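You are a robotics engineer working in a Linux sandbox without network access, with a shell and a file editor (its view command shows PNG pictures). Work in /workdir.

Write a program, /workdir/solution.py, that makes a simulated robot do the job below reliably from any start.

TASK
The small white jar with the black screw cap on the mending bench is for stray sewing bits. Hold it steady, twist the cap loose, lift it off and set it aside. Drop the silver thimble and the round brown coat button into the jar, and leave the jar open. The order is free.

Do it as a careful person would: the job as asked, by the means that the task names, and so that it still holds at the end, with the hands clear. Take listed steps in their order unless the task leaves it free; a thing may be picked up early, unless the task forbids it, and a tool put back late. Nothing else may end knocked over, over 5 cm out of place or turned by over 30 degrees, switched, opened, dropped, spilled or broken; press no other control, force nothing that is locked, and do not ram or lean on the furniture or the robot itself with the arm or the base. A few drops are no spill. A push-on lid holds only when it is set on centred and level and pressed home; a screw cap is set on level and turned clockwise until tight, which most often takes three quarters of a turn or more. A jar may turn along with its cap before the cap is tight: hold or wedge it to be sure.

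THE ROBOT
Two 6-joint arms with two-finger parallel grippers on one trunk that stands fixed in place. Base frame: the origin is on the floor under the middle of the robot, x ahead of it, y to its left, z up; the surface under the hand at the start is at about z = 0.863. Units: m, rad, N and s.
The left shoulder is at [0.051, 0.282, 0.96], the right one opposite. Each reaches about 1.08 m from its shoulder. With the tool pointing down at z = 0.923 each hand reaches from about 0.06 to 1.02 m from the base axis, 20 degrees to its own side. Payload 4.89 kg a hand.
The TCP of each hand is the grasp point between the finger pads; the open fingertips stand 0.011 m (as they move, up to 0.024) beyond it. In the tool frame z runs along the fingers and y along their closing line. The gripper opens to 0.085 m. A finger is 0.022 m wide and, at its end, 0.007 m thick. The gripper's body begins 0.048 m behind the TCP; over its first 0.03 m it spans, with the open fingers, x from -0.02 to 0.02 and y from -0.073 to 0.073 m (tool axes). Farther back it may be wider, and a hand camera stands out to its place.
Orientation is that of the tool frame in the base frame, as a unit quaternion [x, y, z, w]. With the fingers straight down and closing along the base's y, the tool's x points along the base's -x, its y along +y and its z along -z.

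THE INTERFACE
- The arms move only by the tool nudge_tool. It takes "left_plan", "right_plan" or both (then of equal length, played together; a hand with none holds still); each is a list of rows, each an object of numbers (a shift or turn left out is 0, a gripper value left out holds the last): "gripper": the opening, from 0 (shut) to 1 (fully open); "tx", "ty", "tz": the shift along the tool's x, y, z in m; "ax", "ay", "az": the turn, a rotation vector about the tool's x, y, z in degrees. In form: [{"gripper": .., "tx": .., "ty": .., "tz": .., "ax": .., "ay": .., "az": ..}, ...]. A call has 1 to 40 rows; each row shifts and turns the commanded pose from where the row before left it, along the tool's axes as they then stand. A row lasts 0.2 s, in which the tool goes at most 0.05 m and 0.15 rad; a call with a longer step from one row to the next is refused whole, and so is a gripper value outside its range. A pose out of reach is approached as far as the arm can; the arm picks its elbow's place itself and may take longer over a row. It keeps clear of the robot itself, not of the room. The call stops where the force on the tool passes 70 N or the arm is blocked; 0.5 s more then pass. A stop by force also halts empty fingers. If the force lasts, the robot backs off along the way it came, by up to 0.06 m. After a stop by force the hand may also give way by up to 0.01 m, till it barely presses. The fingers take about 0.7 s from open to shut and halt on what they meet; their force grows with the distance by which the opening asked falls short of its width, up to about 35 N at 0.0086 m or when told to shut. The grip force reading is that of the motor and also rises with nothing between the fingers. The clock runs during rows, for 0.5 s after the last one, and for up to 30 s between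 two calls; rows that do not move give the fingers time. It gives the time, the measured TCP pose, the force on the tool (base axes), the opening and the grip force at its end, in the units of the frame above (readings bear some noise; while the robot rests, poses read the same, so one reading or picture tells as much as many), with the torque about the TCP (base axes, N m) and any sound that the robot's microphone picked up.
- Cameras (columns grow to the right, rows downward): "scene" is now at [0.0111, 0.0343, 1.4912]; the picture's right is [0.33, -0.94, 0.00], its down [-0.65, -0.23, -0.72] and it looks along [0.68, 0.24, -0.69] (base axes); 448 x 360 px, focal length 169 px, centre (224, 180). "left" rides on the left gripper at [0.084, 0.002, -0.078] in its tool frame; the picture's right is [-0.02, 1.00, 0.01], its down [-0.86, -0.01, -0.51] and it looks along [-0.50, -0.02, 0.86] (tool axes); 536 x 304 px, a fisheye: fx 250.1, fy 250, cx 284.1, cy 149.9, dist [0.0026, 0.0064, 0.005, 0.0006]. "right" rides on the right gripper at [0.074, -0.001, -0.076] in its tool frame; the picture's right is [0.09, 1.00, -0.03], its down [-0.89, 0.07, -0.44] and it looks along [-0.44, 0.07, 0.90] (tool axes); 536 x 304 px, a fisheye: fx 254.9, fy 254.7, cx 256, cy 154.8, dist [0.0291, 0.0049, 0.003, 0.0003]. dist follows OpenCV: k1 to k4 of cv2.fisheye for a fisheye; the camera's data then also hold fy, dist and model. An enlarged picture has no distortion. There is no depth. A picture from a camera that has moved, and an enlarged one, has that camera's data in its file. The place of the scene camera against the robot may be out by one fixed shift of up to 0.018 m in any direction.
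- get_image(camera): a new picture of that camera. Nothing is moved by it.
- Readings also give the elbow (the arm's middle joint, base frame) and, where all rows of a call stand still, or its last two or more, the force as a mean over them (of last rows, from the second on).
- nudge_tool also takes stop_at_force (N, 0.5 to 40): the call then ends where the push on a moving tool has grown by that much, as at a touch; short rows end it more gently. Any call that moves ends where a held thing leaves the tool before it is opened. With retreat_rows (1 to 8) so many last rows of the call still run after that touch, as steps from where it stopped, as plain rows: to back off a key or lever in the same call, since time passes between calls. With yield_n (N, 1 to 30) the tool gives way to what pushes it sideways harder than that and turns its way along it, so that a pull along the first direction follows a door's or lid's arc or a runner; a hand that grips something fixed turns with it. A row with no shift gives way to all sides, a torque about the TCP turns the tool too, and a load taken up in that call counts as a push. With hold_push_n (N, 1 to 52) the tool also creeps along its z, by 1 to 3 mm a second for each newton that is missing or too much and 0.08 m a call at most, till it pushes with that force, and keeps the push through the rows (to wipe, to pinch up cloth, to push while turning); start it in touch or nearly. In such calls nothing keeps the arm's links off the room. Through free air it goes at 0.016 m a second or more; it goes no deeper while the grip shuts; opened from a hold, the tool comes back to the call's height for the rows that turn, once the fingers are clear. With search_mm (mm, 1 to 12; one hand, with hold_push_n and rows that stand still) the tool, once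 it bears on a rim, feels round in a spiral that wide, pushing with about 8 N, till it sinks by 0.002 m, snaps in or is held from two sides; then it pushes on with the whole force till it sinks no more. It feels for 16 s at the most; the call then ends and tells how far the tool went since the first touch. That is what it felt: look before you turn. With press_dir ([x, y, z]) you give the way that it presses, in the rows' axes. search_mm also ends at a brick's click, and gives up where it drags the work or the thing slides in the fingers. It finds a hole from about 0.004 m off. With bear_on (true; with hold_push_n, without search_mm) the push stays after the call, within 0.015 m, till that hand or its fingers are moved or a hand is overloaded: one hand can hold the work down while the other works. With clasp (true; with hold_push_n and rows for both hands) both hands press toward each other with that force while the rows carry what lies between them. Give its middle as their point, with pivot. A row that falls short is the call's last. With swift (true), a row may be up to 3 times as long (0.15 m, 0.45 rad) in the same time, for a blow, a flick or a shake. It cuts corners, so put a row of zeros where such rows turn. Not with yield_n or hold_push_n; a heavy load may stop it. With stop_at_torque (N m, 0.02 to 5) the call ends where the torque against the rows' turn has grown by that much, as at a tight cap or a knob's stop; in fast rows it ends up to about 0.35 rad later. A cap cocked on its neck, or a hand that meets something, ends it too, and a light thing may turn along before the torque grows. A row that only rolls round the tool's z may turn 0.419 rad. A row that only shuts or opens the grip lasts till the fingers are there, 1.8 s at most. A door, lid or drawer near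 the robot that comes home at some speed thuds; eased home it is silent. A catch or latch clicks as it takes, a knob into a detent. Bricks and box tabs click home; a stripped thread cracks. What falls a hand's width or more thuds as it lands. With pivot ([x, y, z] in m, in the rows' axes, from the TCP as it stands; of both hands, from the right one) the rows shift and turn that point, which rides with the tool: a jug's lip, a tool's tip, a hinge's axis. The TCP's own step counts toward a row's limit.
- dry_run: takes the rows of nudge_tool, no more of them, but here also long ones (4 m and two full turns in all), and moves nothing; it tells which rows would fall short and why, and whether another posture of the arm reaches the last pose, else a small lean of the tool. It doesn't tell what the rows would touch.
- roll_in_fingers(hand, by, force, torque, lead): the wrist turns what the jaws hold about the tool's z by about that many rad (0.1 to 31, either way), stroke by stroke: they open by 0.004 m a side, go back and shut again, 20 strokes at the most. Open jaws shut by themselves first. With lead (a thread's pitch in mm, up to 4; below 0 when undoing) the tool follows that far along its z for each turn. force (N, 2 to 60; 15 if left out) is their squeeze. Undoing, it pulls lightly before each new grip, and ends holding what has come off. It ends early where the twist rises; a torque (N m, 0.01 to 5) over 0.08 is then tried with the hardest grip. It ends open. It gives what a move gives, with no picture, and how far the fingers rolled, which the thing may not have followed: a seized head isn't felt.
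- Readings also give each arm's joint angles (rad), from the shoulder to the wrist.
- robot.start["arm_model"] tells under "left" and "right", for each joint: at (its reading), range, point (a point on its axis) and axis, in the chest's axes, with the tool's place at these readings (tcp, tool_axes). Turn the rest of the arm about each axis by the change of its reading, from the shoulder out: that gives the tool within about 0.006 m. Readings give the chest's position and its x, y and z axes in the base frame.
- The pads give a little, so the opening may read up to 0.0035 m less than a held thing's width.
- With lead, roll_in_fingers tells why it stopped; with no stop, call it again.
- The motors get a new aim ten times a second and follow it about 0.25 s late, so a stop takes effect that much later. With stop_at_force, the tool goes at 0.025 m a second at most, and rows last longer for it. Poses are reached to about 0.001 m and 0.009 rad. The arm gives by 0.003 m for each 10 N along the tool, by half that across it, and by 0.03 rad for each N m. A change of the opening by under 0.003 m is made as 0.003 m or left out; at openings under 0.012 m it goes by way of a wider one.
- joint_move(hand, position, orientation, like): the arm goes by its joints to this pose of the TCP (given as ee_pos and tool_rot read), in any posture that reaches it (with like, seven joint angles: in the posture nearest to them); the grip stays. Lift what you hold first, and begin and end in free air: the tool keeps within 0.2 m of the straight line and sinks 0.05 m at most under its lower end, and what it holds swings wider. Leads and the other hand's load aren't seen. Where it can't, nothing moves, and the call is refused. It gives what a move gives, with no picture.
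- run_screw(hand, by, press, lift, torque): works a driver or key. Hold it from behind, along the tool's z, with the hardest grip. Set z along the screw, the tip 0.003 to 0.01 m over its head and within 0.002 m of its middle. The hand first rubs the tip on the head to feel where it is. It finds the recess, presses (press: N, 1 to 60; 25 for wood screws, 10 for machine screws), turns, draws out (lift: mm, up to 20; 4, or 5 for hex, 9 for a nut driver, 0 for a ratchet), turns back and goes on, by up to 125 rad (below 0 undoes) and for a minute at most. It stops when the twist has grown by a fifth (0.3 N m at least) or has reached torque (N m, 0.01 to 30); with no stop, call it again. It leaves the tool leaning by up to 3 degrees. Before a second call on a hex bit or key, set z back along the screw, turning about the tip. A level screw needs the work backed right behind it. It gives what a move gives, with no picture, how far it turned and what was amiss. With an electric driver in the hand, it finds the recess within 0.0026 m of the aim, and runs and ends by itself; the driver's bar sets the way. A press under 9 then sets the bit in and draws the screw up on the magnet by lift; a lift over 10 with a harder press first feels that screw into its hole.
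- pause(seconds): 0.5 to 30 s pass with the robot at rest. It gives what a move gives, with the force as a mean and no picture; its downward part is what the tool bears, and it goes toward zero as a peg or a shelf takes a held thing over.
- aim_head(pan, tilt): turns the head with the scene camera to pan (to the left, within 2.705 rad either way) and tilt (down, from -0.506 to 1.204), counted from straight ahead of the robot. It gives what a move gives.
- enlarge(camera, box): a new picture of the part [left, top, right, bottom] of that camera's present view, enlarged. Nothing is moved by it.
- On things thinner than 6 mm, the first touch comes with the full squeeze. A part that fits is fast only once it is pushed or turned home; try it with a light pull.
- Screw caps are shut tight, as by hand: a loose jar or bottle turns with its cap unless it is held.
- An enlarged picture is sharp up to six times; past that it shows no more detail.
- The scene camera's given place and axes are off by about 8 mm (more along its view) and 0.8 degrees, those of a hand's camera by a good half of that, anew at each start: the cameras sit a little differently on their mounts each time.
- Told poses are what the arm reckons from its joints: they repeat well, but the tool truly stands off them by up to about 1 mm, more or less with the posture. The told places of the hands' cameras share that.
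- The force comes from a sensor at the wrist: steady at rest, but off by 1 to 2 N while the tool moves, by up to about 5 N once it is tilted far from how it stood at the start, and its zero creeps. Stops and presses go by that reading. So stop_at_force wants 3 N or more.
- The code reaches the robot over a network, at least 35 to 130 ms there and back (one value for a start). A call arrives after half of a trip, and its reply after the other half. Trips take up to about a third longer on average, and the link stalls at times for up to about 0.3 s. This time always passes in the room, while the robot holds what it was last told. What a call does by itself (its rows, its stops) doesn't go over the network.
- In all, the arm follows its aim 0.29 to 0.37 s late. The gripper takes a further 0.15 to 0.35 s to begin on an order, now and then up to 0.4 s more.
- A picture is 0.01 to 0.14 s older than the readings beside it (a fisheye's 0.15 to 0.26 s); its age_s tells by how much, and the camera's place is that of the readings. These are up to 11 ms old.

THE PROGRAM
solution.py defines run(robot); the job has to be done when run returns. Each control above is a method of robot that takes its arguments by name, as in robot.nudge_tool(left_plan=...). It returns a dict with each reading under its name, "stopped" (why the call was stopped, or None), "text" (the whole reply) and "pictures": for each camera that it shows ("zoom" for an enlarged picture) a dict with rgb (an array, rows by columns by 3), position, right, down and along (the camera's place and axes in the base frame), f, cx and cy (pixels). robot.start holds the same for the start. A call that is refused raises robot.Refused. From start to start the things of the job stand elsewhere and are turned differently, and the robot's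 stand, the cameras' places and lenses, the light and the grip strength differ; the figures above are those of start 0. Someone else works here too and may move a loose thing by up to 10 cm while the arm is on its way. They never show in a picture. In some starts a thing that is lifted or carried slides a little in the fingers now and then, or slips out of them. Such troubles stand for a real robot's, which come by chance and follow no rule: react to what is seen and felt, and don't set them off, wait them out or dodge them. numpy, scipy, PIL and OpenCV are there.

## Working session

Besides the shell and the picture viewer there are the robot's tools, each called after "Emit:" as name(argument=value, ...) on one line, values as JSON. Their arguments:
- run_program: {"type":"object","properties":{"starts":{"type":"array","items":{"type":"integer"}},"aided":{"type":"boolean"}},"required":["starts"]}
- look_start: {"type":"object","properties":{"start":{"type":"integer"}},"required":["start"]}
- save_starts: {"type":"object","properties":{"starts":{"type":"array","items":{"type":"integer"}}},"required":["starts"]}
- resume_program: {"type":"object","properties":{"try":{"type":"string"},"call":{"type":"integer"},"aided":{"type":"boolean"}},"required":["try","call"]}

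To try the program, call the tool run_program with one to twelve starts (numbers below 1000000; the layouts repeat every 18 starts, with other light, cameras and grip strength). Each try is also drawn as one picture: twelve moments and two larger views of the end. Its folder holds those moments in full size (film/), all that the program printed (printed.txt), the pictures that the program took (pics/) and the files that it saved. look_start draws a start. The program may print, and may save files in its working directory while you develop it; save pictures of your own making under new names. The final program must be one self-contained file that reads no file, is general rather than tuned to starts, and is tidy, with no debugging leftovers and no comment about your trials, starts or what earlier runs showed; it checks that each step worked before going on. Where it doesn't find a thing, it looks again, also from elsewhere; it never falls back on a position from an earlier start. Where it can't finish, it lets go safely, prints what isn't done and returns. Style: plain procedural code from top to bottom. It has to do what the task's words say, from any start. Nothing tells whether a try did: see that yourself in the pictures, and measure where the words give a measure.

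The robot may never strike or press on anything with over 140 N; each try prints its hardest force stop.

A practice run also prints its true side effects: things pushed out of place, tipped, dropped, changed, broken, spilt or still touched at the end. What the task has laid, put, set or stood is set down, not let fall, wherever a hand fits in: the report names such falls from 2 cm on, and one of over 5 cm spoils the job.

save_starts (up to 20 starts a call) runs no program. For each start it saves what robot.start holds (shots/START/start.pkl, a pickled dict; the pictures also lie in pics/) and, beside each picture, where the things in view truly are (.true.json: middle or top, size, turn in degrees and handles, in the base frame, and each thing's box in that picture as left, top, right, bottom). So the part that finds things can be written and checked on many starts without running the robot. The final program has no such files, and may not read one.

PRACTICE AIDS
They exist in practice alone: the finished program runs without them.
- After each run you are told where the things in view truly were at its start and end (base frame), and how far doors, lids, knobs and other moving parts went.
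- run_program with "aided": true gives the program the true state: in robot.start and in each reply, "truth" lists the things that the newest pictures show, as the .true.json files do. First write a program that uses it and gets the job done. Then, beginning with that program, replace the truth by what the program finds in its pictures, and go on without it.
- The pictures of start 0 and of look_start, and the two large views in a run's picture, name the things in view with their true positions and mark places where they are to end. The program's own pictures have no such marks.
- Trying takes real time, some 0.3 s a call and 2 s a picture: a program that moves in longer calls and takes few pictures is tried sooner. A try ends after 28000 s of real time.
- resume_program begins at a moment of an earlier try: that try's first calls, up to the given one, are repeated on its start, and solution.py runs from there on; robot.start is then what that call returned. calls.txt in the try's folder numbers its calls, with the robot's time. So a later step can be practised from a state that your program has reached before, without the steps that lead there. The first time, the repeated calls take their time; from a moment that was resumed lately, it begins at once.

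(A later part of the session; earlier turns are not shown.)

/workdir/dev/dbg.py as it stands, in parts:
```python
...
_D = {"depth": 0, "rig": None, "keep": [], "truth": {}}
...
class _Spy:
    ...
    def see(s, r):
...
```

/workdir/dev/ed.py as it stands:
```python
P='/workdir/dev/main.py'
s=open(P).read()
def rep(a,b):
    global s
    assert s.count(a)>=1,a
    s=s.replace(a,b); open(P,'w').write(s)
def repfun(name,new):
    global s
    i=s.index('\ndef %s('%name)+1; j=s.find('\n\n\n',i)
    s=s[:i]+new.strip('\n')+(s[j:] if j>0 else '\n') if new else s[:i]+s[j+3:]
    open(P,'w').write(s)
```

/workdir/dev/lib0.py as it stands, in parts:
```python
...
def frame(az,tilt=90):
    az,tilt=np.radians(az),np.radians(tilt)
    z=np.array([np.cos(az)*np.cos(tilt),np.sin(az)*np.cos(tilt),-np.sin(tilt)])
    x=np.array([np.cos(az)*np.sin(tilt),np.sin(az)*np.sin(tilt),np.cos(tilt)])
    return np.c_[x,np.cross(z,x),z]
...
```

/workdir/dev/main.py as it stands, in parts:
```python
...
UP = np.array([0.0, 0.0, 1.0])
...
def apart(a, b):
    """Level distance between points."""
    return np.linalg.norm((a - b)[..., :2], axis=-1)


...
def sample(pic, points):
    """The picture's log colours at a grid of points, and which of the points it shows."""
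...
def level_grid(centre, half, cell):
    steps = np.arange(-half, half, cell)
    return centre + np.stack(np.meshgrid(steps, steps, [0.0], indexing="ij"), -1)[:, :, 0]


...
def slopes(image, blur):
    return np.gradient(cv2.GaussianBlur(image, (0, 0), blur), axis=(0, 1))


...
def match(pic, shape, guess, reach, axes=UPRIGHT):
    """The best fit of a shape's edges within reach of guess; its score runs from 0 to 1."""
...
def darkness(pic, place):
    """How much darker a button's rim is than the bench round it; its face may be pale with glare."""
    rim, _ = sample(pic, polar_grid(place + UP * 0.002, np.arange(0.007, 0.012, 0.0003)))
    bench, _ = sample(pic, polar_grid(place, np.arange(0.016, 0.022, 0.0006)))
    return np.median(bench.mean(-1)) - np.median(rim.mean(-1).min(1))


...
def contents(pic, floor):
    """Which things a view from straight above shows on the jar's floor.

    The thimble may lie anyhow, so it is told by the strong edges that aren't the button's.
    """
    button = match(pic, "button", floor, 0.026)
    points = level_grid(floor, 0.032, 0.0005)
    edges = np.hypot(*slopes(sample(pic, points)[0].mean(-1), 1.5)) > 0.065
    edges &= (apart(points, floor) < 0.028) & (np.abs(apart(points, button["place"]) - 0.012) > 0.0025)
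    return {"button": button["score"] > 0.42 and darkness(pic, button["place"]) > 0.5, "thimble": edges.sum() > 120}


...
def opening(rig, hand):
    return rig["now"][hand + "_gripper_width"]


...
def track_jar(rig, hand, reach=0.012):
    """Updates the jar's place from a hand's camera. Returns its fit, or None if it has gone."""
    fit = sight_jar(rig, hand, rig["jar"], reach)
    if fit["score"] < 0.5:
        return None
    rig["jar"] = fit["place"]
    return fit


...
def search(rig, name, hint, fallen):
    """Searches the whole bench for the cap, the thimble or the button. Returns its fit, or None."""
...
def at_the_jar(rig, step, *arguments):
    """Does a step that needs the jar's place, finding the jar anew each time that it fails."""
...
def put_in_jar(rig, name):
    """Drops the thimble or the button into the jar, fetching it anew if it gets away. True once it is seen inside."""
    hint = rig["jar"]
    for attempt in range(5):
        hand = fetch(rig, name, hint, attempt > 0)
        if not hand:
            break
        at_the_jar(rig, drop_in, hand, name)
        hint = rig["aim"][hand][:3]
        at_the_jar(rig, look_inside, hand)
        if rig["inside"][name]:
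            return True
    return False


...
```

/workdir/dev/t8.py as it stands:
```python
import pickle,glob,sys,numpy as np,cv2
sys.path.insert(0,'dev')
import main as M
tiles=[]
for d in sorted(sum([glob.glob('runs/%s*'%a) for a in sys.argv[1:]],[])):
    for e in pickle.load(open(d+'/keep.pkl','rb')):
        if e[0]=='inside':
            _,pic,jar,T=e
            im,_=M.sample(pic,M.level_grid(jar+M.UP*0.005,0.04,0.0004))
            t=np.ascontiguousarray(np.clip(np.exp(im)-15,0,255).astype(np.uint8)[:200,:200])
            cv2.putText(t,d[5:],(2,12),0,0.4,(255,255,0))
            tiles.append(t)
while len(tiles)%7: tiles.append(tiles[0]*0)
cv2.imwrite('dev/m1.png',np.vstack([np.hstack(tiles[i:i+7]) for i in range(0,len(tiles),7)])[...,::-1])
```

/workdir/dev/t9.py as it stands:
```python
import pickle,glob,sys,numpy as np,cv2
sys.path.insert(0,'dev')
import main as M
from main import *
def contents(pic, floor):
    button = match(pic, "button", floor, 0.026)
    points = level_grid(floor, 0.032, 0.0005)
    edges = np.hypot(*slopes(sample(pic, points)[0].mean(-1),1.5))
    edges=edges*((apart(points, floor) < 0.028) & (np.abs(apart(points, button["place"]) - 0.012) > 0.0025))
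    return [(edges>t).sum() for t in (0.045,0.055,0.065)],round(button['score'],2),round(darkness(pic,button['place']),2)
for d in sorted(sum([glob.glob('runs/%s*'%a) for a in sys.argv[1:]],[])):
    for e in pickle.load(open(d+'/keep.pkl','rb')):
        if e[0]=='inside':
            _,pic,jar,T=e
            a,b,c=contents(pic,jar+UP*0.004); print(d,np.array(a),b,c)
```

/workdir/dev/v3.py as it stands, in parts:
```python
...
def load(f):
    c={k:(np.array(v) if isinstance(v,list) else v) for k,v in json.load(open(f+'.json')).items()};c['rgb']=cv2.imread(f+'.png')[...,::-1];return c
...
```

View /workdir/runs/015_start16/film.png

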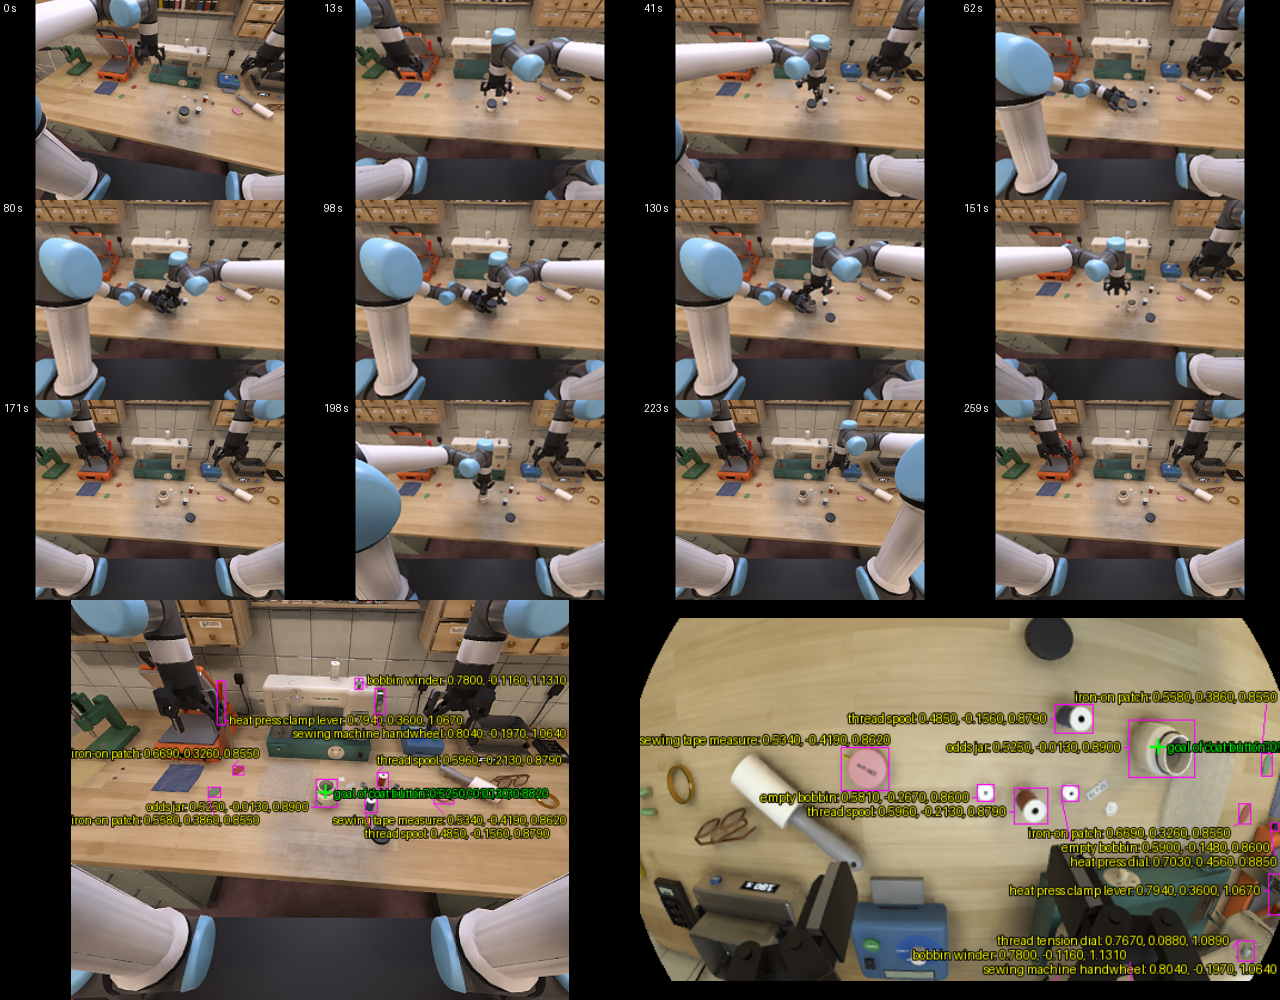

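```bash
cd /workdir; sed -n 195,235p runs/015_start16/printed.txt | cut -c1-260; echo; grep -n "put_in_jar  thimble" runs/015_start15/printed.txt; awk '/put_in_jar  thimble/{f=1} f' runs/015_start15/printed.txt | grep -v " match \| recognise " | head -70 | cut -c1-260; python dev/t8.py 015; python dev/t9.py 015
```

```text
        143 match  bobbin [0.4648 0.0233 0.8533] 0.0080 -> fit(bobbin 0.43 [0.4594 0.0231 0.8533]) 
      143 recognise  button [0.4632 0.0249 0.8533] 0.0200 False -> fit(button 0.72 [0.4648 0.0233 0.8533]) 
    143 look_for  scene button [ 0.4418 -0.0653  0.8533] False -> fit(button 0.72 [0.4648 0.0233 0.8533]) 
    > look_closely  left button [0.4648 0.0233 0.8533] False
      143 first_in_reach  left <genexpr> -> list1[  0.4648   0.0233   0.9833 180.      90.    ] 
      148 move  left [  0.4148   0.0233   0.9833 180.      90.    ] -> True p[0.4145, 0.0217, 0.9838] F[0.1, 0.2, 0.2] Tz0.0 w0.0852 
      151 move  left [  0.4648   0.0233   0.9833 180.      90.    ] 0.0050 8 -> True p[0.4646, 0.0223, 0.9844] F[-0.6, -0.1, -0.4] Tz0.0 w0.0852 
        151 match  button [0.4648 0.0233 0.8533] 0.0300 list1 -> fit(button 0.82 [0.4655 0.0246 0.8533]) 
        151 darkness  [0.4655 0.0246 0.8533] -> 1.0924 
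        151 match  thimble [0.4655 0.0246 0.8533] 0.0080 -> fit(thimble 0.57 [0.4639 0.0241 0.8533]) 
        151 match  bobbin [0.4655 0.0246 0.8533] 0.0080 -> fit(bobbin 0.55 [0.4622 0.0243 0.8533]) 
      151 recognise  button [0.4648 0.0233 0.8533] 0.0300 False -> fit(button 0.82 [0.4655 0.0246 0.8533]) 
    151 look_closely  left button [0.4648 0.0233 0.8533] False -> fit(button 0.82 [0.4655 0.0246 0.8533]) 
    > pick  left button fit(button 0.82 [0.4655 0.0246 0.8533]) list0
      151 first_in_reach  left <genexpr> -> list3[  0.4655   0.0246   0.9822 230.      90.    ] 
      153 set_grip  left 0.0360 -> None p[0.4646, 0.0223, 0.9844] F[-0.1, 0.0, -0.4] Tz0.0 w0.0363 
      155 move  left [  0.4655   0.0246   0.9822 230.      90.    ] 0.0050 8 -> True p[0.4656, 0.0233, 0.9825] F[0.2, -0.2, 0.4] Tz0.0 w0.0363 
TRUE odds jar ([0.525, -0.013, 0.89], 0) -177.0
      159 move  left [  0.4655   0.0246   0.8822 230.      90.    ] 0.0050 5 -> False p[0.4666, 0.0234, 0.9082] F[0.1, -0.2, 0.5] Tz0.0 w0.0363 ["stopped in row 17 (left hand): the force on the tool changed by as much as was asked; the commanded pose now lies 
      161 move  left [0.4655 0.0246 0.9833] -> True p[0.4657, 0.0236, 0.983] F[-0.4, 0.1, 0.0] Tz0.0 w0.0363 
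      162 set_grip  left 0.0850 -> None p[0.4657, 0.0236, 0.983] F[-0.4, -0.1, 0.3] Tz0.0 w0.0852 
    162 pick  left button fit(button 0.82 [0.4655 0.0246 0.8533]) list0 -> False 
    > find_jar 
      165 move  left (np.float64(0.44), 0.32, np.float64(1.1333000000000002), 180, 80) -> True p[0.4404, 0.3183, 1.1349] F[0.4, 0.2, 0.0] Tz-0.01 w0.0852 
        165 match  shut jar [ 0.4418 -0.0653  0.8533] 0.0350 -> fit(shut jar 0.10 [ 0.4781 -0.1035  0.8533]) 
        165 match  open jar [ 0.4418 -0.0653  0.8533] 0.0350 -> fit(open jar 0.10 [ 0.4747 -0.0744  0.8533]) 
      165 sight_jar  scene [ 0.4418 -0.0653  0.8533] 0.0350 -> fit(open jar 0.10 [ 0.4747 -0.0744  0.8533]) 
        165 match  shut jar [ 0.35   -0.162   0.8533] 0.0350 -> fit(shut jar 0.45 [ 0.3464 -0.1602  0.8533]) 
        165 match  open jar [ 0.35   -0.162   0.8533] 0.0350 -> fit(open jar 0.38 [ 0.3468 -0.1596  0.8533]) 
      165 sight_jar  scene [ 0.35   -0.162   0.8533] 0.0350 -> fit(shut jar 0.45 [ 0.3464 -0.1602  0.8533]) 
        165 match  shut jar [ 0.032  -0.276   0.8533] 0.0350 -> fit(shut jar 0.13 [ 0.057  -0.3142  0.8533]) 
        165 match  open jar [ 0.032  -0.276   0.8533] 0.0350 -> fit(open jar 0.12 [ 0.0499 -0.3132  0.8533]) 
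      165 sight_jar  scene [ 0.032  -0.276   0.8533] 0.0350 -> fit(shut jar 0.13 [ 0.057  -0.3142  0.8533]) 
        165 match  shut jar [0.782  0.456  0.8533] 0.0350 -> fit(shut jar 0.26 [0.7468 0.4182 0.8533]) 
        165 match  open jar [0.782  0.456  0.8533] 0.0350 -> fit(open jar 0.25 [0.7524 0.4206 0.8533]) 
      165 sight_jar  scene [0.782  0.456  0.8533] 0.0350 -> fit(shut jar 0.26 [0.7468 0.4182 0.8533]) 
        165 match  shut jar [0.188  0.246  0.8533] 0.0350 -> fit(shut jar 0.21 [0.2056 0.2819 0.8533]) 
        165 match  open jar [0.188  0.246  0.8533] 0.0350 -> fit(open jar 0.21 [0.1846 0.2601 0.8533]) 
      165 sight_jar  scene [0.188  0.246  0.8533] 0.0350 -> fit(open jar 0.21 [0.1846 0.2601 0.8533]) 
        165 match  shut jar [ 0.518  -0.012   0.8533] 0.0350 -> fit(shut jar 0.58 [ 0.5206 -0.0148  0.8533]) 
        165 match  open jar [ 0.518  -0.012   0.8533] 0.0350 -> fit(open jar 0.75 [ 0.5243 -0.0136  0.8533]) 

224:> put_in_jar  thimble
346:252 put_in_jar  thimble -> True 
> put_in_jar  thimble
  > fetch  thimble [ 0.2392 -0.0288  0.8513] False
    180 move  left (np.float64(0.32), 0.32, np.float64(1.1313), 180, 80) -> True p[0.3215, 0.3201, 1.1325] F[0.3, -0.2, -0.7] Tz-0.01 w0.0852 
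    > look_for  scene thimble [ 0.2392 -0.0288  0.8513] False
    180 look_for  scene thimble [ 0.2392 -0.0288  0.8513] False -> fit(thimble 0.76 [ 0.3074 -0.2648  0.8513]) 
    > look_closely  right thimble [ 0.3074 -0.2648  0.8513] False
      180 first_in_reach  right <genexpr> -> list1[  0.3074  -0.2648   0.9813 180.      90.    ] 
      185 move  right [  0.2574  -0.2648   0.9813 180.      90.    ] -> True p[0.2569, -0.2663, 0.9811] F[-0.2, -0.5, -0.1] Tz0.01 w0.0852 
      187 move  right [  0.3074  -0.2648   0.9813 180.      90.    ] 0.0050 8 -> True p[0.307, -0.2655, 0.9811] F[-0.2, -0.2, -0.2] Tz-0.01 w0.0852 
    187 look_closely  right thimble [ 0.3074 -0.2648  0.8513] False -> fit(thimble 0.79 [ 0.3102 -0.2611  0.8513]) 
    > pick  right thimble fit(thimble 0.79 [ 0.3102 -0.2611  0.8513]) list0
      187 first_in_reach  right <genexpr> -> list3[  0.3102  -0.2611   0.9802 180.      90.    ] 
      190 set_grip  right 0.0360 -> None p[0.3069, -0.2655, 0.9811] F[-0.1, 0.0, 0.1] Tz-0.01 w0.036 
      190 move  right [  0.3102  -0.2611   0.9802 180.      90.    ] 0.0050 8 -> True p[0.3102, -0.2624, 0.9802] F[0.1, 0.0, 0.1] Tz-0.01 w0.036 
      195 move  right [  0.3102  -0.2611   0.8802 180.      90.    ] 0.0050 5 -> True p[0.3104, -0.262, 0.8805] F[0.0, -0.1, 0.0] Tz0.0 w0.036 
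      198 move  right [  0.3102  -0.2611   0.8662 180.      90.    ] 0.0010 4 -> False p[0.3102, -0.2619, 0.8746] F[0.1, -0.3, 0.5] Tz0.0 w0.036 ["stopped in row 9 (right hand): the force on the tool changed by as much as was asked; the commanded pose now lies
      199 move  right [ 0.3102 -0.2611  0.8796] -> True p[0.3102, -0.2618, 0.8799] F[0.6, 0.3, 0.1] Tz-0.01 w0.036 
TRUE thimble ([0.309, -0.262, 0.862], 0) 57.0
      200 set_grip  right 0.0000 -> None p[0.3103, -0.2618, 0.8798] F[0.3, 0.2, -0.4] Tz-0.01 w0.0171 
    200 pick  right thimble fit(thimble 0.79 [ 0.3102 -0.2611  0.8513]) list0 -> True 
  200 fetch  thimble [ 0.2392 -0.0288  0.8513] False -> right 
  > drop_in  right thimble
TRUE thimble ([0.321, -0.256, 0.862], 0) 62.0
    202 move  right [ 0.3102 -0.2611  0.9813] 0.0200 -> False p[0.3097, -0.262, 0.9569] F[0.0, -0.2, 0.0] Tz-0.02 w0.0 ['stopped in row 5 (right hand): the held thing left the tool; the commanded pose is now the measured one']
    203 set_grip  right 0.0120 -> None p[0.3097, -0.262, 0.9567] F[-0.1, -0.4, -0.3] Tz-0.02 w0.012 
    206 move  right [ 0.3102 -0.2611  0.9813] 0.0200 -> True p[0.3095, -0.2618, 0.981] F[0.2, 0.0, -0.4] Tz-0.01 w0.012 
    208 set_grip  right 0.0850 -> None p[0.3095, -0.2618, 0.981] F[0.4, 0.0, -0.1] Tz-0.02 w0.0849 
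  208 drop_in  right thimble -> True 
  > look_inside  right
    210 move  right [  0.2727  -0.0655   0.9813 130.      75.    ] -> True p[0.2715, -0.0665, 0.982] F[-0.4, -0.4, 0.2] Tz-0.03 w0.0849 
    210 sight_jar  right [ 0.2392 -0.0288  0.8513] 0.0300 -> fit(shut jar 0.92 [ 0.2388 -0.0292  0.8513]) 
    210 darkness  [ 0.2271 -0.0303  0.8553] -> 0.6880 
  210 look_inside  right -> True {'button': np.True_, 'thimble': np.False_}
  > fetch  thimble [ 0.3102 -0.2611  0.9813] True
    214 move  right (np.float64(0.32), np.float64(-0.32999999999999996), np.float64(1.1313), 180, 80) -> True p[0.3187, -0.3311, 1.1308] F[-0.3, -0.2, -0.2] Tz-0.01 w0.0849 
    > look_for  scene thimble [ 0.3102 -0.2611  0.9813] True
    214 look_for  scene thimble [ 0.3102 -0.2611  0.9813] True -> fit(thimble 0.76 [ 0.3194 -0.2593  0.8513] axis [ 0.76 -0.64 -0.14]) 
    > look_closely  right thimble [ 0.3194 -0.2593  0.8513] True
      214 first_in_reach  right <genexpr> -> list1[  0.3194  -0.2593   0.9813 180.      90.    ] 
      217 move  right [  0.2694  -0.2593   0.9813 180.      90.    ] -> True p[0.2685, -0.26, 0.9818] F[0.2, -0.4, 0.0] Tz-0.01 w0.0849 
      219 move  right [  0.3194  -0.2593   0.9813 180.      90.    ] 0.0050 8 -> True p[0.3189, -0.2606, 0.9817] F[-0.2, 0.1, 0.2] Tz-0.02 w0.0849 
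    219 look_closely  right thimble [ 0.3194 -0.2593  0.8513] True -> fit(thimble 0.79 [ 0.3222 -0.2556  0.8513]) 
    > pick  right thimble fit(thimble 0.79 [ 0.3222 -0.2556  0.8513]) list0
      219 first_in_reach  right <genexpr> -> list3[  0.3222  -0.2556   0.9802 180.      90.    ] 
      222 set_grip  right 0.0360 -> None p[0.3189, -0.2606, 0.9817] F[0.1, -0.3, -0.1] Tz-0.02 w0.036 
      223 move  right [  0.3222  -0.2556   0.9802 180.      90.    ] 0.0050 8 -> True p[0.3219, -0.2564, 0.9805] F[-0.1, 0.1, -0.3] Tz0.0 w0.036 
      227 move  right [  0.3222  -0.2556   0.8802 180.      90.    ] 0.0050 5 -> True p[0.3221, -0.2563, 0.8806] F[0.1, 0.1, -0.1] Tz-0.01 w0.036 
      230 move  right [  0.3222  -0.2556   0.8662 180.      90.    ] 0.0010 4 -> False p[0.3216, -0.2561, 0.8747] F[0.0, 0.2, 0.5] Tz0.0 w0.036 ["stopped in row 9 (right hand): the force on the tool changed by as much as was asked; the commanded pose now lies 
      231 move  right [ 0.3222 -0.2556  0.8797] -> True p[0.3217, -0.2561, 0.88] F[-0.5, -0.5, -0.4] Tz-0.01 w0.036 
      232 set_grip  right 0.0000 -> None p[0.3217, -0.2561, 0.88] F[-0.4, -0.3, -0.5] Tz-0.02 w0.0168 
    232 pick  right thimble fit(thimble 0.79 [ 0.3222 -0.2556  0.8513]) list0 -> True 
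  232 fetch  thimble [ 0.3102 -0.2611  0.9813] True -> right 
  > drop_in  right thimble
TRUE thimble ([0.32, -0.256, 0.963], 0) 62.0
    235 move  right [ 0.3222 -0.2556  0.9813] 0.0200 -> True p[0.3213, -0.2562, 0.981] F[0.1, -0.5, 0.0] Tz-0.01 w0.0168 
TRUE thimble ([0.258, -0.18, 0.963], 0) 62.0
    237 move  right [  0.2604  -0.1791   0.9813 180.      90.    ] 0.0200 -> True p[0.2593, -0.1801, 0.9814] F[0.2, -0.3, -0.2] Tz0.0 w0.0168 
TRUE thimble ([0.252, -0.03, 0.963], 0) 62.0
    240 move  right [  0.2538  -0.0292   0.9813 180.      90.    ] 0.0200 -> True p[0.2525, -0.0302, 0.9815] F[0.0, -0.7, -0.4] Tz-0.01 w0.0168 
    240 sight_jar  right [ 0.2388 -0.0292  0.8513] 0.0300 -> fit(open jar 0.76 [ 0.2399 -0.0285  0.8513]) 
TRUE thimble ([0.238, -0.029, 0.957], 0) 62.0
    241 move  right [ 0.2399 -0.0285  0.9753] 0.0200 -> True p[0.2388, -0.0294, 0.9753] F[0.2, -0.6, -0.2] Tz0.0 w0.0168 
TRUE thimble ([0.238, -0.03, 0.932], 0) 62.0
    243 move  right [ 0.2399 -0.0285  0.9503] 0.0040 5 -> True p[0.2389, -0.0299, 0.9503] F[0.1, -0.1, 0.1] Tz0.0 w0.0168 
    243 sight_jar  right [ 0.2399 -0.0285  0.8513] 0.0120 -> fit(open jar 0.63 [ 0.2399 -0.0285  0.8513]) 
TRUE thimble ([0.259, -0.019, 0.868], 64) 74.0
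TRUE coat button ([0.228, -0.029, 0.857], 180) 134.0
    245 set_grip  right 0.0288 -> None p[0.2388, -0.0301, 0.9503] F[0.0, -0.1, 0.3] Tz0.0 w0.0288 
    248 move  right [ 0.2399 -0.0285  0.9813] 0.0200 -> True p[0.2388, -0.0302, 0.9816] F[0.1, 0.1, -0.5] Tz-0.03 w0.0288 
    249 set_grip  right 0.0850 -> None p[0.2388, -0.0302, 0.9816] F[0.2, 0.2, 0.2] Tz-0.03 w0.0849 
runs/015_start12 [120  29   0] 0.81 1.26
runs/015_start12 [562 379 253] 0.78 1.3
runs/015_start13 [276 215 167] 0.77 0.98
runs/015_start13 [598 467 379] 0.5 1.2
runs/015_start14 [112  31   9] 0.78 1.26
runs/015_start14 [449 305 225] 0.79 1.28
runs/015_start15 [34  5  0] 0.55 0.76
runs/015_start15 [0 0 0] 0.58 0.69
runs/015_start15 [458 338 242] 0.58 0.72
runs/015_start16 [373 274 228] 0.74 1.14
runs/015_start16 [856 737 635] 0.5 0.77
runs/015_start17 [74 12  0] 0.83 1.16
runs/015_start17 [596 482 400] 0.81 1.33
```

View /workdir/dev/m1.png

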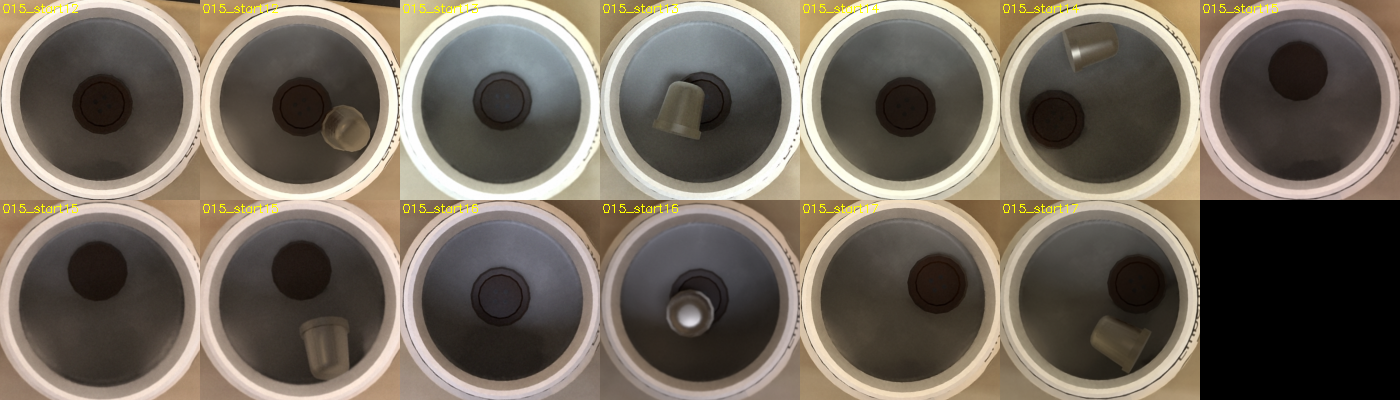

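```bash
cd /workdir; cat > dev/t9.py <<'EOF'
import pickle,glob,sys,numpy as np,cv2
sys.path.insert(0,'dev')
import main as M
from main import *
def contents(pic, floor):
    button = match(pic, "button", floor, 0.026)
    points = level_grid(floor, 0.032, 0.0005)
    light = cv2.morphologyEx(sample(pic, points)[0].mean(-1), cv2.MORPH_CLOSE, np.ones((5, 5)))
    edges = np.hypot(*slopes(light,1.5))
    edges=edges*((apart(points, floor) < 0.028) & (np.abs(apart(points, button["place"]) - 0.012) > 0.0025))
    return [(edges>t).sum() for t in (0.04,0.045,0.05,0.055,0.065)],round(button['score'],2),round(darkness(pic,button['place']),2)
R={0:[],1:[]}
for d in sorted(sum([glob.glob('runs/%s*'%a) for a in sys.argv[1:]],[])):
    for e in pickle.load(open(d+'/keep.pkl','rb')):
        if e[0]=='inside':
            _,pic,jar,T=e
            a,b,c=contents(pic,jar+UP*0.004); R[int(apart(np.array(T['thimble'][0]),jar)<0.033)].append(a+[b,c])
np.set_printoptions(suppress=True)
print(np.sort(R[0],0)[-4:]); print(np.sort(R[0],0)[:2]); print(np.sort(R[1],0)[:4])
EOF
python dev/t9.py 009 010 014 015
python - <<'EOF'
import glob,re
for d in sorted(glob.glob('/workdir/runs/01[45]*')):
    L=[l.strip() for l in open(d+'/printed.txt')]
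    ctx=None; out=[]
    for i,l in enumerate(L):
        m=re.match(r'> (\w+)',l)
        if m: ctx=m.group(1)
        if ' sight_jar ' in l and ctx in('drop_in','sight_cap'):
            a=[re.search(r'fit.\w+ jar ([\d.]+)',x).group(1) for x in L[i-4:i] if ' match ' in x][-2:]
            out.append(ctx[0]+':'+'/'.join(a))
    print(d[-9:],' '.join(out))
EOF
```

```text
[[ 47.          29.           4.           0.           0.
    0.82         1.13999999]
 [ 63.          33.          10.           3.           0.
    0.83         1.15999997]
 [197.         147.         103.          63.          24.
    0.85         1.25999999]
 [319.         237.         162.         127.          81.
    0.86         1.25999999]]
[[0.         0.         0.         0.         0.         0.55
  0.69      ]
 [0.         0.         0.         0.         0.         0.55
  0.75999999]]
[[346.         308.         273.         242.         193.
    0.31         0.19      ]
 [357.         315.         297.         261.         196.
    0.49         0.72000003]
 [378.         352.         302.         281.         216.
    0.5          0.75      ]
 [422.         358.         323.         283.         226.
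    0.5          0.76999998]]
14_start0 s:0.75/0.43 s:0.66/0.85 d:0.63/0.79 d:0.49/0.63 d:0.62/0.77 d:0.53/0.60
4_start10 s:0.72/0.40 s:0.65/0.85 d:0.65/0.82 d:0.54/0.63 d:0.60/0.77 d:0.53/0.58
4_start11 s:0.73/0.39 s:0.64/0.84 d:0.13/0.10 d:0.63/0.78 d:0.51/0.61 d:0.58/0.74 d:0.55/0.64
14_start4 s:0.70/0.44 s:0.62/0.83 d:0.58/0.81 d:0.54/0.66 d:0.62/0.75 d:0.54/0.64
5_start12 s:0.72/0.40 s:0.63/0.79 d:0.61/0.83 d:0.53/0.64 d:0.62/0.79 d:0.55/0.67
5_start13 s:0.69/0.39 s:0.63/0.84 d:0.61/0.71 d:0.52/0.52 d:0.58/0.71 d:0.50/0.53
5_start14 s:0.76/0.42 s:0.62/0.84 d:0.61/0.79 d:0.49/0.61 d:0.59/0.74 d:0.51/0.59
5_start15 s:0.73/0.43 s:0.64/0.85 d:0.60/0.83 d:0.57/0.76 d:0.50/0.63
5_start16 s:0.67/0.43 s:0.64/0.80 d:0.56/0.74 d:0.53/0.54 d:0.63/0.70 d:0.52/0.56
5_start17 s:0.73/0.41 s:0.65/0.84 d:0.64/0.78 d:0.52/0.65 d:0.60/0.82 d:0.53/0.63
```

```bash
cd /workdir/dev; python - <<'EOF'
from ed import *
rep('''    edges = np.hypot(*slopes(sample(pic, points)[0].mean(-1), 1.5)) > 0.065
''','''    light = cv2.morphologyEx(sample(pic, points)[0].mean(-1), cv2.MORPH_CLOSE, np.ones((5, 5)))
    edges = np.hypot(*slopes(light, 1.5)) > 0.065
''')
rep('''        at_the_jar(rig, look_inside, hand)
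        if rig["inside"][name]:
            return True
''','''        if apart(hint, rig["jar"]) < 0.08:
            at_the_jar(rig, look_inside, hand)
            if rig["inside"][name]:
                return True
''')
rep('''    if fit["score"] < 0.5:
        return None
    rig["jar"]''','''    if fit["score"] < 0.42:
        return None
    rig["jar"]''')
EOF
cat > fault.py <<'EOF'


# ---- fault injection (practice only)
import inspect as _insp
def _arm(robot):
    jar = [t for t in robot.start["truth"] if t["name"] == "odds jar"][0]["centre"]
    key = min(_FAULTS, key=lambda k: abs(k[0] - jar[0]) + abs(k[1] - jar[1]))
    _D["faults"] = list(_FAULTS[key]); print("FAULTS", _D["faults"])
def _nudge(s, **k):
    stack = {f.function: f.frame.f_locals for f in _insp.stack(0)}
    if _D["faults"] and "move" in stack:
        name, dist = _D["faults"][0]
        rig = _D["rig"]; hand = stack["move"]["hand"]; start, goal = stack["move"]["start"], stack["move"]["goal"]
        rows = k[hand + "_plan"]; n = None
        way = np.linspace(start, goal, len(rows) - 1)
        d = apart(way[:, :3], rig["jar"]) if len(way) else [0]
        if name == "cap" and dist == 0 and "unscrew" in stack and "lifted" in stack["unscrew"] and stack["unscrew"]["lifted"]: n = len(rows) - 3
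        elif name == "cap" and dist and "set_down" in stack and "carry" in stack and d[0] < dist < d[-1]: n = int(np.argmin(np.abs(d - dist)))
        elif name != "cap" and "drop_in" in stack and stack["drop_in"]["name"] == name and "carry" in stack and d[0] > dist > d[-1]: n = int(np.argmin(np.abs(d - dist)))
        if n is not None:
            _D["faults"].pop(0); print("INJECT", name, dist, n)
            w = opening(rig, hand)
            s.r.nudge_tool(**{hand + "_plan": rows[:max(n, 1)]})
            s.r.nudge_tool(**{hand + "_plan": [{"gripper": (w + 0.01) / 0.085}]})
            s.r.pause(seconds=0.5)
            r = s.r.nudge_tool(**{hand + "_plan": [{"gripper": 0}]})
            return s.see(dict(r, stopped="the held thing left the tool"))
    return s.see(s.r.nudge_tool(**k))
_Spy.nudge_tool = _nudge
_run2 = run
def run(robot):
    _arm(robot); _run2(robot)
EOF
cd ..; (cat dev/main.py dev/dbg.py dev/fault.py; echo '_FAULTS={(0.289,-0.006):[("cap",0),("button",0.04)],(0.649,-0.082):[("cap",0.04),("thimble",0.04)],(0.639,0.021):[("cap",0.02),("button",0.03),("thimble",0.03)],(0.294,-0.033):[("cap",0.11),("thimble",0.06)]}') > solution.py; python -c "import solution"
```

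```text
(no output)
```

Emit:
run_program(starts=[12,13,14,17], aided=true)

```text
start 12: the program ran to its end; ended at 386 s after 748 calls; force stops 0; side effects: none; picture: runs/016_start12/film.png
truly, at the start (base frame, m): odds jar middle [0.289, -0.006, 0.906], turned 171.0 degrees; thimble middle [0.37, -0.106, 0.879], turned -18.0 degrees; coat button middle [0.475, 0.206, 0.871], turned -158.0 degrees; heat press clamp lever middle [0.808, 0.349, 1.082], turned to 100.0 degrees (shut 0.0, open 100.0); thread spool middle [0.493, -0.258, 0.894], turned -139.0 degrees; thread spool middle [0.518, -0.148, 0.894], turned 140.0 degrees; iron-on patch middle [0.645, 0.355, 0.87], turned -139.0 degrees; bobbin winder middle [0.776, -0.127, 1.146], slid to 0.0 (shut 0.0, open 0.014); odds jar cap middle [0.289, -0.006, 0.938], turned 171.0 degrees; iron-on patch middle [0.652, 0.427, 0.87], turned 149.0 degrees; presser foot lever middle [0.839, 0.187, 1.032], slid to 0.0002 (shut 0.0, open 0.015); empty bobbin middle [0.56, -0.193, 0.875], turned 167.0 degrees; heat press dial middle [0.72, 0.447, 0.9], turned to 0.0 degrees (shut 0.0, open 200.0); sewing tape measure middle [0.509, -0.326, 0.877], turned -100.0 degrees; sewing machine run switch middle [0.739, -0.135, 0.994], turned to -10.0 degrees (shut -10.0, open 10.0); sewing machine handwheel middle [0.797, -0.208, 1.079], turned to 0.0 degrees (shut 0.0, open 360.0)
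truly, at the end (base frame, m): odds jar middle [0.288, -0.008, 0.906], turned 174.0 degrees; thimble middle [0.308, 0.002, 0.881], turned -118.0 degrees; coat button middle [0.426, 0.095, 0.871], turned -62.0 degrees; odds jar cap middle [0.312, -0.174, 0.877], turned 119.0 degrees; thread spool middle [0.493, -0.258, 0.894], turned -139.0 degrees; sewing tape measure middle [0.509, -0.326, 0.877], turned -100.0 degrees; lint roller middle [0.568, -0.431, 0.895], turned -143.0 degrees; thread spool middle [0.518, -0.148, 0.894], turned 140.0 degrees; empty bobbin middle [0.56, -0.193, 0.875], turned 167.0 degrees; empty bobbin middle [0.604, -0.28, 0.875], turned 161.0 degrees; size tab middle [0.421, -0.013, 0.87], turned -137.0 degrees; iron-on patch middle [0.645, 0.355, 0.87], turned -139.0 degrees; coat button middle [0.457, -0.011, 0.871], turned 174.0 degrees; folded glasses middle [0.482, -0.639, 0.89], turned -89.0 degrees; iron-on patch middle [0.652, 0.427, 0.87], turned 149.0 degrees
truly, parts that move: heat press clamp lever turns from 0 (shut) to 100 (open) degrees: 100 at the start, 100 to 100 on the way, 100 at the end; bobbin winder slides from 0 (shut) to 14 (open) mm: 0 at the start, 0 to 0 on the way, 0 at the end; presser foot lever slides from 0 (shut) to 15 (open) mm: 0.2 at the start, 0.2 to 0.2 on the way, 0.2 at the end; heat press dial turns from 0 (shut) to 200 (open) degrees: 0 at the start, 0 to 0 on the way, 0 at the end; sewing machine run switch turns from -10 (shut) to 10 (open) degrees: -10 at the start, -10 to -10 on the way, -10 at the end; sewing machine handwheel turns from 0 (shut) to 360 (open) degrees: 0 at the start, 0 to 0 on the way, 0 at the end; stitch count dial turns from 0 (shut) to 90 (open) degrees: 0 at the start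, 0 to 0 on the way, 0 at the end; sewing machine power switch turns from -10 (shut) to 10 (open) degrees: -10 at the start, -10 to -10 on the way, -10 at the end

start 13: the program ran to its end; ended at 338 s after 275 calls; force stops 0; side effects: none; picture: runs/016_start13/film.png
truly, at the start (base frame, m): odds jar middle [0.649, -0.082, 0.891], turned 174.0 degrees; thimble middle [0.535, -0.183, 0.864], turned -71.0 degrees; coat button middle [0.542, 0.19, 0.856], turned -90.0 degrees; odds jar cap middle [0.649, -0.082, 0.923], turned 174.0 degrees; thread spool middle [0.674, -0.255, 0.879], turned 135.0 degrees; thread spool middle [0.682, -0.324, 0.879], turned -137.0 degrees
truly, at the end (base frame, m): odds jar middle [0.65, -0.081, 0.891], turned 176.0 degrees; thimble middle [0.643, -0.065, 0.866], turned -52.0 degrees; coat button middle [0.643, -0.098, 0.86], turned -117.0 degrees; thread spool middle [0.682, -0.324, 0.879], turned -137.0 degrees; thread spool middle [0.674, -0.255, 0.879], turned 135.0 degrees; lint roller middle [0.747, -0.495, 0.88], turned 168.0 degrees; iron-on patch middle [0.717, 0.349, 0.855], turned -131.0 degrees; odds jar cap middle [0.583, -0.266, 0.862], turned 2.0 degrees; sewing tape measure middle [0.772, -0.374, 0.862], turned -82.0 degrees; iron-on patch middle [0.783, 0.375, 0.855], turned -143.0 degrees; empty bobbin middle [0.814, -0.319, 0.86], turned -141.0 degrees; heat press clamp lever middle [0.958, 0.33, 1.067], turned to 100.0 degrees (shut 0.0, open 100.0); empty bobbin middle [0.83, -0.27, 0.86], turned 135.0 degrees; heat press dial middle [0.863, 0.422, 0.885], turned to 0.0 degrees (shut 0.0, open 200.0); denim offcut middle [0.782, 0.496, 0.856], its own corners [[0.714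, 0.57, 0.856], [0.71, 0.433, 0.857], [0.847, 0.425, 0.855], [0.851, 0.562, 0.857]], 100% lying open; cocktail napkin middle [0.789, 0.096, 0.855], its own corners [[0.706, 0.195, 0.855], [0.689, 0.019, 0.855], [0.865, 0.001, 0.856], [0.883, 0.177, 0.856]], 100% lying open
truly, parts that move: heat press clamp lever turns from 0 (shut) to 100 (open) degrees: 100 at the start, 100 to 100 on the way, 100 at the end; heat press dial turns from 0 (shut) to 200 (open) degrees: 0 at the start, 0 to 0 on the way, 0 at the end; shuttle cover turns from 0 (shut) to 80 (open) degrees: -0 at the start, -0 to -0 on the way, -0 at the end; presser foot lever slides from 0 (shut) to 15 (open) mm: 0.2 at the start, 0.2 to 0.2 on the way, 0.2 at the end; stitch count dial turns from 0 (shut) to 90 (open) degrees: 0 at the start, 0 to 0 on the way, 0 at the end; sewing machine run switch turns from -10 (shut) to 10 (open) degrees: -10 at the start, -10 to -10 on the way, -10 at the end; sewing machine power switch turns from -10 (shut) to 10 (open) degrees: -10 at the start, -10 to -10 on the way, -10 at the end; bobbin winder slides from 0 (shut) to 14 (open) mm: 0 at the start, 0 to 0 on the way, 0 at the end

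start 14: the program ran to its end; ended at 461 s after 588 calls; force stops 0; side effects: none; picture: runs/016_start14/film.png
truly, at the start (base frame, m): odds jar middle [0.639, 0.021, 0.89], turned -160.0 degrees; thimble middle [0.688, -0.341, 0.863], turned 154.0 degrees; coat button middle [0.576, 0.358, 0.855], turned 24.0 degrees; odds jar cap middle [0.639, 0.021, 0.922], turned -160.0 degrees; size tab middle [0.715, -0.046, 0.854], turned -50.0 degrees; thread spool middle [0.837, -0.179, 0.878], turned 162.0 degrees
truly, at the end (base frame, m): odds jar middle [0.639, 0.02, 0.89], turned -160.0 degrees; thimble middle [0.63, 0.037, 0.865], turned 94.0 degrees; coat button middle [0.639, 0.133, 0.855], turned 0.0 degrees; odds jar cap middle [0.754, -0.135, 0.861], turned -82.0 degrees; thread spool middle [0.837, -0.179, 0.878], turned 162.0 degrees; iron-on patch middle [0.821, 0.443, 0.854], turned 171.0 degrees; thread spool middle [0.884, -0.195, 0.878], turned 157.0 degrees; size tab middle [0.715, -0.046, 0.854], turned -50.0 degrees; iron-on patch middle [0.88, 0.459, 0.854], turned 149.0 degrees; cocktail napkin middle [0.897, 0.188, 0.854], its own corners [[0.803, 0.276, 0.854], [0.808, 0.099, 0.854], [0.985, 0.102, 0.854], [0.981, 0.279, 0.854]], 100% lying open; sewing tape measure middle [0.942, -0.235, 0.861], turned 93.0 degrees; heat press clamp lever middle [1.036, 0.441, 1.066], turned to 100.0 degrees (shut 0.0, open 100.0); denim offcut middle [0.841, 0.584, 0.855], its own corners [[0.763, 0.649, 0.854], [0.777, 0.512, 0.855], [0.914, 0.521, 0.854], [0.9, 0.657, 0.856]], 100% lying open; heat press dial middle [0.93, 0.52, 0.884], turned to 0.0 degrees (shut 0.0, open 200.0); coat button middle [0.797, 0.02, 0.855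], turned -175.0 degrees; lint roller middle [0.996, -0.455, 0.879], turned -168.0 degrees
truly, parts that move: heat press clamp lever turns from 0 (shut) to 100 (open) degrees: 100 at the start, 100 to 100 on the way, 100 at the end; heat press dial turns from 0 (shut) to 200 (open) degrees: 0 at the start, 0 to 0 on the way, 0 at the end; stitch count dial turns from 0 (shut) to 90 (open) degrees: 0 at the start, 0 to 0 on the way, 0 at the end; sewing machine run switch turns from -10 (shut) to 10 (open) degrees: -10 at the start, -10 to -10 on the way, -10 at the end; sewing machine power switch turns from -10 (shut) to 10 (open) degrees: -10 at the start, -10 to -10 on the way, -10 at the end; shuttle cover turns from 0 (shut) to 80 (open) degrees: -0 at the start, -0 to -0 on the way, -0 at the end; thread tension dial turns from 0 (shut) to 180 (open) degrees: 90 at the start, 90 to 90 on the way, 90 at the end; sewing machine handwheel turns from 0 (shut) to 360 (open) degrees: 0 at the start, 0 to 0 on the way, 0 at the end

start 17: the program ran to its end; ended at 325 s after 249 calls; force stops 0; side effects: none; picture: runs/016_start17/film.png
truly, at the start (base frame, m): odds jar middle [0.294, -0.033, 0.901], turned 173.0 degrees; thimble middle [0.323, -0.154, 0.874], turned -125.0 degrees; coat button middle [0.338, 0.167, 0.866], turned 10.0 degrees; bobbin winder middle [0.751, -0.182, 1.141], slid to 0.0 (shut 0.0, open 0.014); heat press clamp lever middle [0.783, 0.294, 1.077], turned to 100.0 degrees (shut 0.0, open 100.0); sewing machine handwheel middle [0.771, -0.263, 1.074], turned to 0.0 degrees (shut 0.0, open 360.0); sewing machine run switch middle [0.714, -0.19, 0.989], turned to -10.0 degrees (shut -10.0, open 10.0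); thread spool middle [0.533, -0.331, 0.889], turned -138.0 degrees; thread spool middle [0.499, -0.194, 0.889], turned -158.0 degrees; iron-on patch middle [0.547, 0.317, 0.865], turned -120.0 degrees; presser foot lever middle [0.814, 0.132, 1.027], slid to 0.0002 (shut 0.0, open 0.015); thread spool middle [0.809, -0.108, 1.159], turned 174.0 degrees; empty bobbin middle [0.583, -0.29, 0.87], turned 158.0 degrees; iron-on patch middle [0.652, 0.268, 0.865], turned 168.0 degrees; empty bobbin middle [0.575, -0.215, 0.87], turned -150.0 degrees; cocktail napkin middle [0.596, 0.074, 0.865], its own corners [[0.522, 0.18, 0.865], [0.49, 0.005, 0.865], [0.665, -0.027, 0.865], [0.696, 0.147, 0.865]], 100% lying open
truly, at the end (base frame, m): odds jar middle [0.294, -0.034, 0.901], turned 173.0 degrees; thimble middle [0.279, -0.049, 0.876], turned -170.0 degrees; coat button middle [0.304, -0.041, 0.87], turned -1.0 degrees; thread spool middle [0.533, -0.331, 0.889], turned -138.0 degrees; odds jar cap middle [0.413, -0.153, 0.872], turned 78.0 degrees; thread spool middle [0.499, -0.194, 0.889], turned -158.0 degrees; iron-on patch middle [0.547, 0.317, 0.865], turned -120.0 degrees; size tab middle [0.347, -0.088, 0.865], turned -111.0 degrees; sewing tape measure middle [0.55, -0.453, 0.871], turned -79.0 degrees; empty bobbin middle [0.583, -0.29, 0.87], turned 158.0 degrees; empty bobbin middle [0.575, -0.215, 0.87], turned -150.0 degrees; coat button middle [0.449, -0.068, 0.866], turned 174.0 degrees; lint roller middle [0.57, -0.579, 0.89], turned 165.0 degrees; iron-on patch middle [0.652, 0.268, 0.865], turned 168.0 degrees; denim offcut middle [0.621, 0.474, 0.866], its own corners [[0.559, 0.553, 0.865], [0.544, 0.416, 0.866], [0.68, 0.397, 0.865], [0.694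, 0.533, 0.867]], 100% lying open
truly, parts that move: bobbin winder slides from 0 (shut) to 14 (open) mm: 0 at the start, 0 to 0 on the way, 0 at the end; heat press clamp lever turns from 0 (shut) to 100 (open) degrees: 100 at the start, 100 to 100 on the way, 100 at the end; sewing machine handwheel turns from 0 (shut) to 360 (open) degrees: 0 at the start, 0 to 0 on the way, 0 at the end; sewing machine run switch turns from -10 (shut) to 10 (open) degrees: -10 at the start, -10 to -10 on the way, -10 at the end; presser foot lever slides from 0 (shut) to 15 (open) mm: 0.2 at the start, 0.2 to 0.2 on the way, 0.2 at the end; heat press dial turns from 0 (shut) to 200 (open) degrees: 0 at the start, 0 to 0 on the way, 0 at the end; stitch count dial turns from 0 (shut) to 90 (open) degrees: 0 at the start, 0 to 0 on the way, 0 at the end; sewing machine power switch turns from -10 (shut) to 10 (open) degrees: -10 at the start, -10 to -10 on the way, -10 at the end
```

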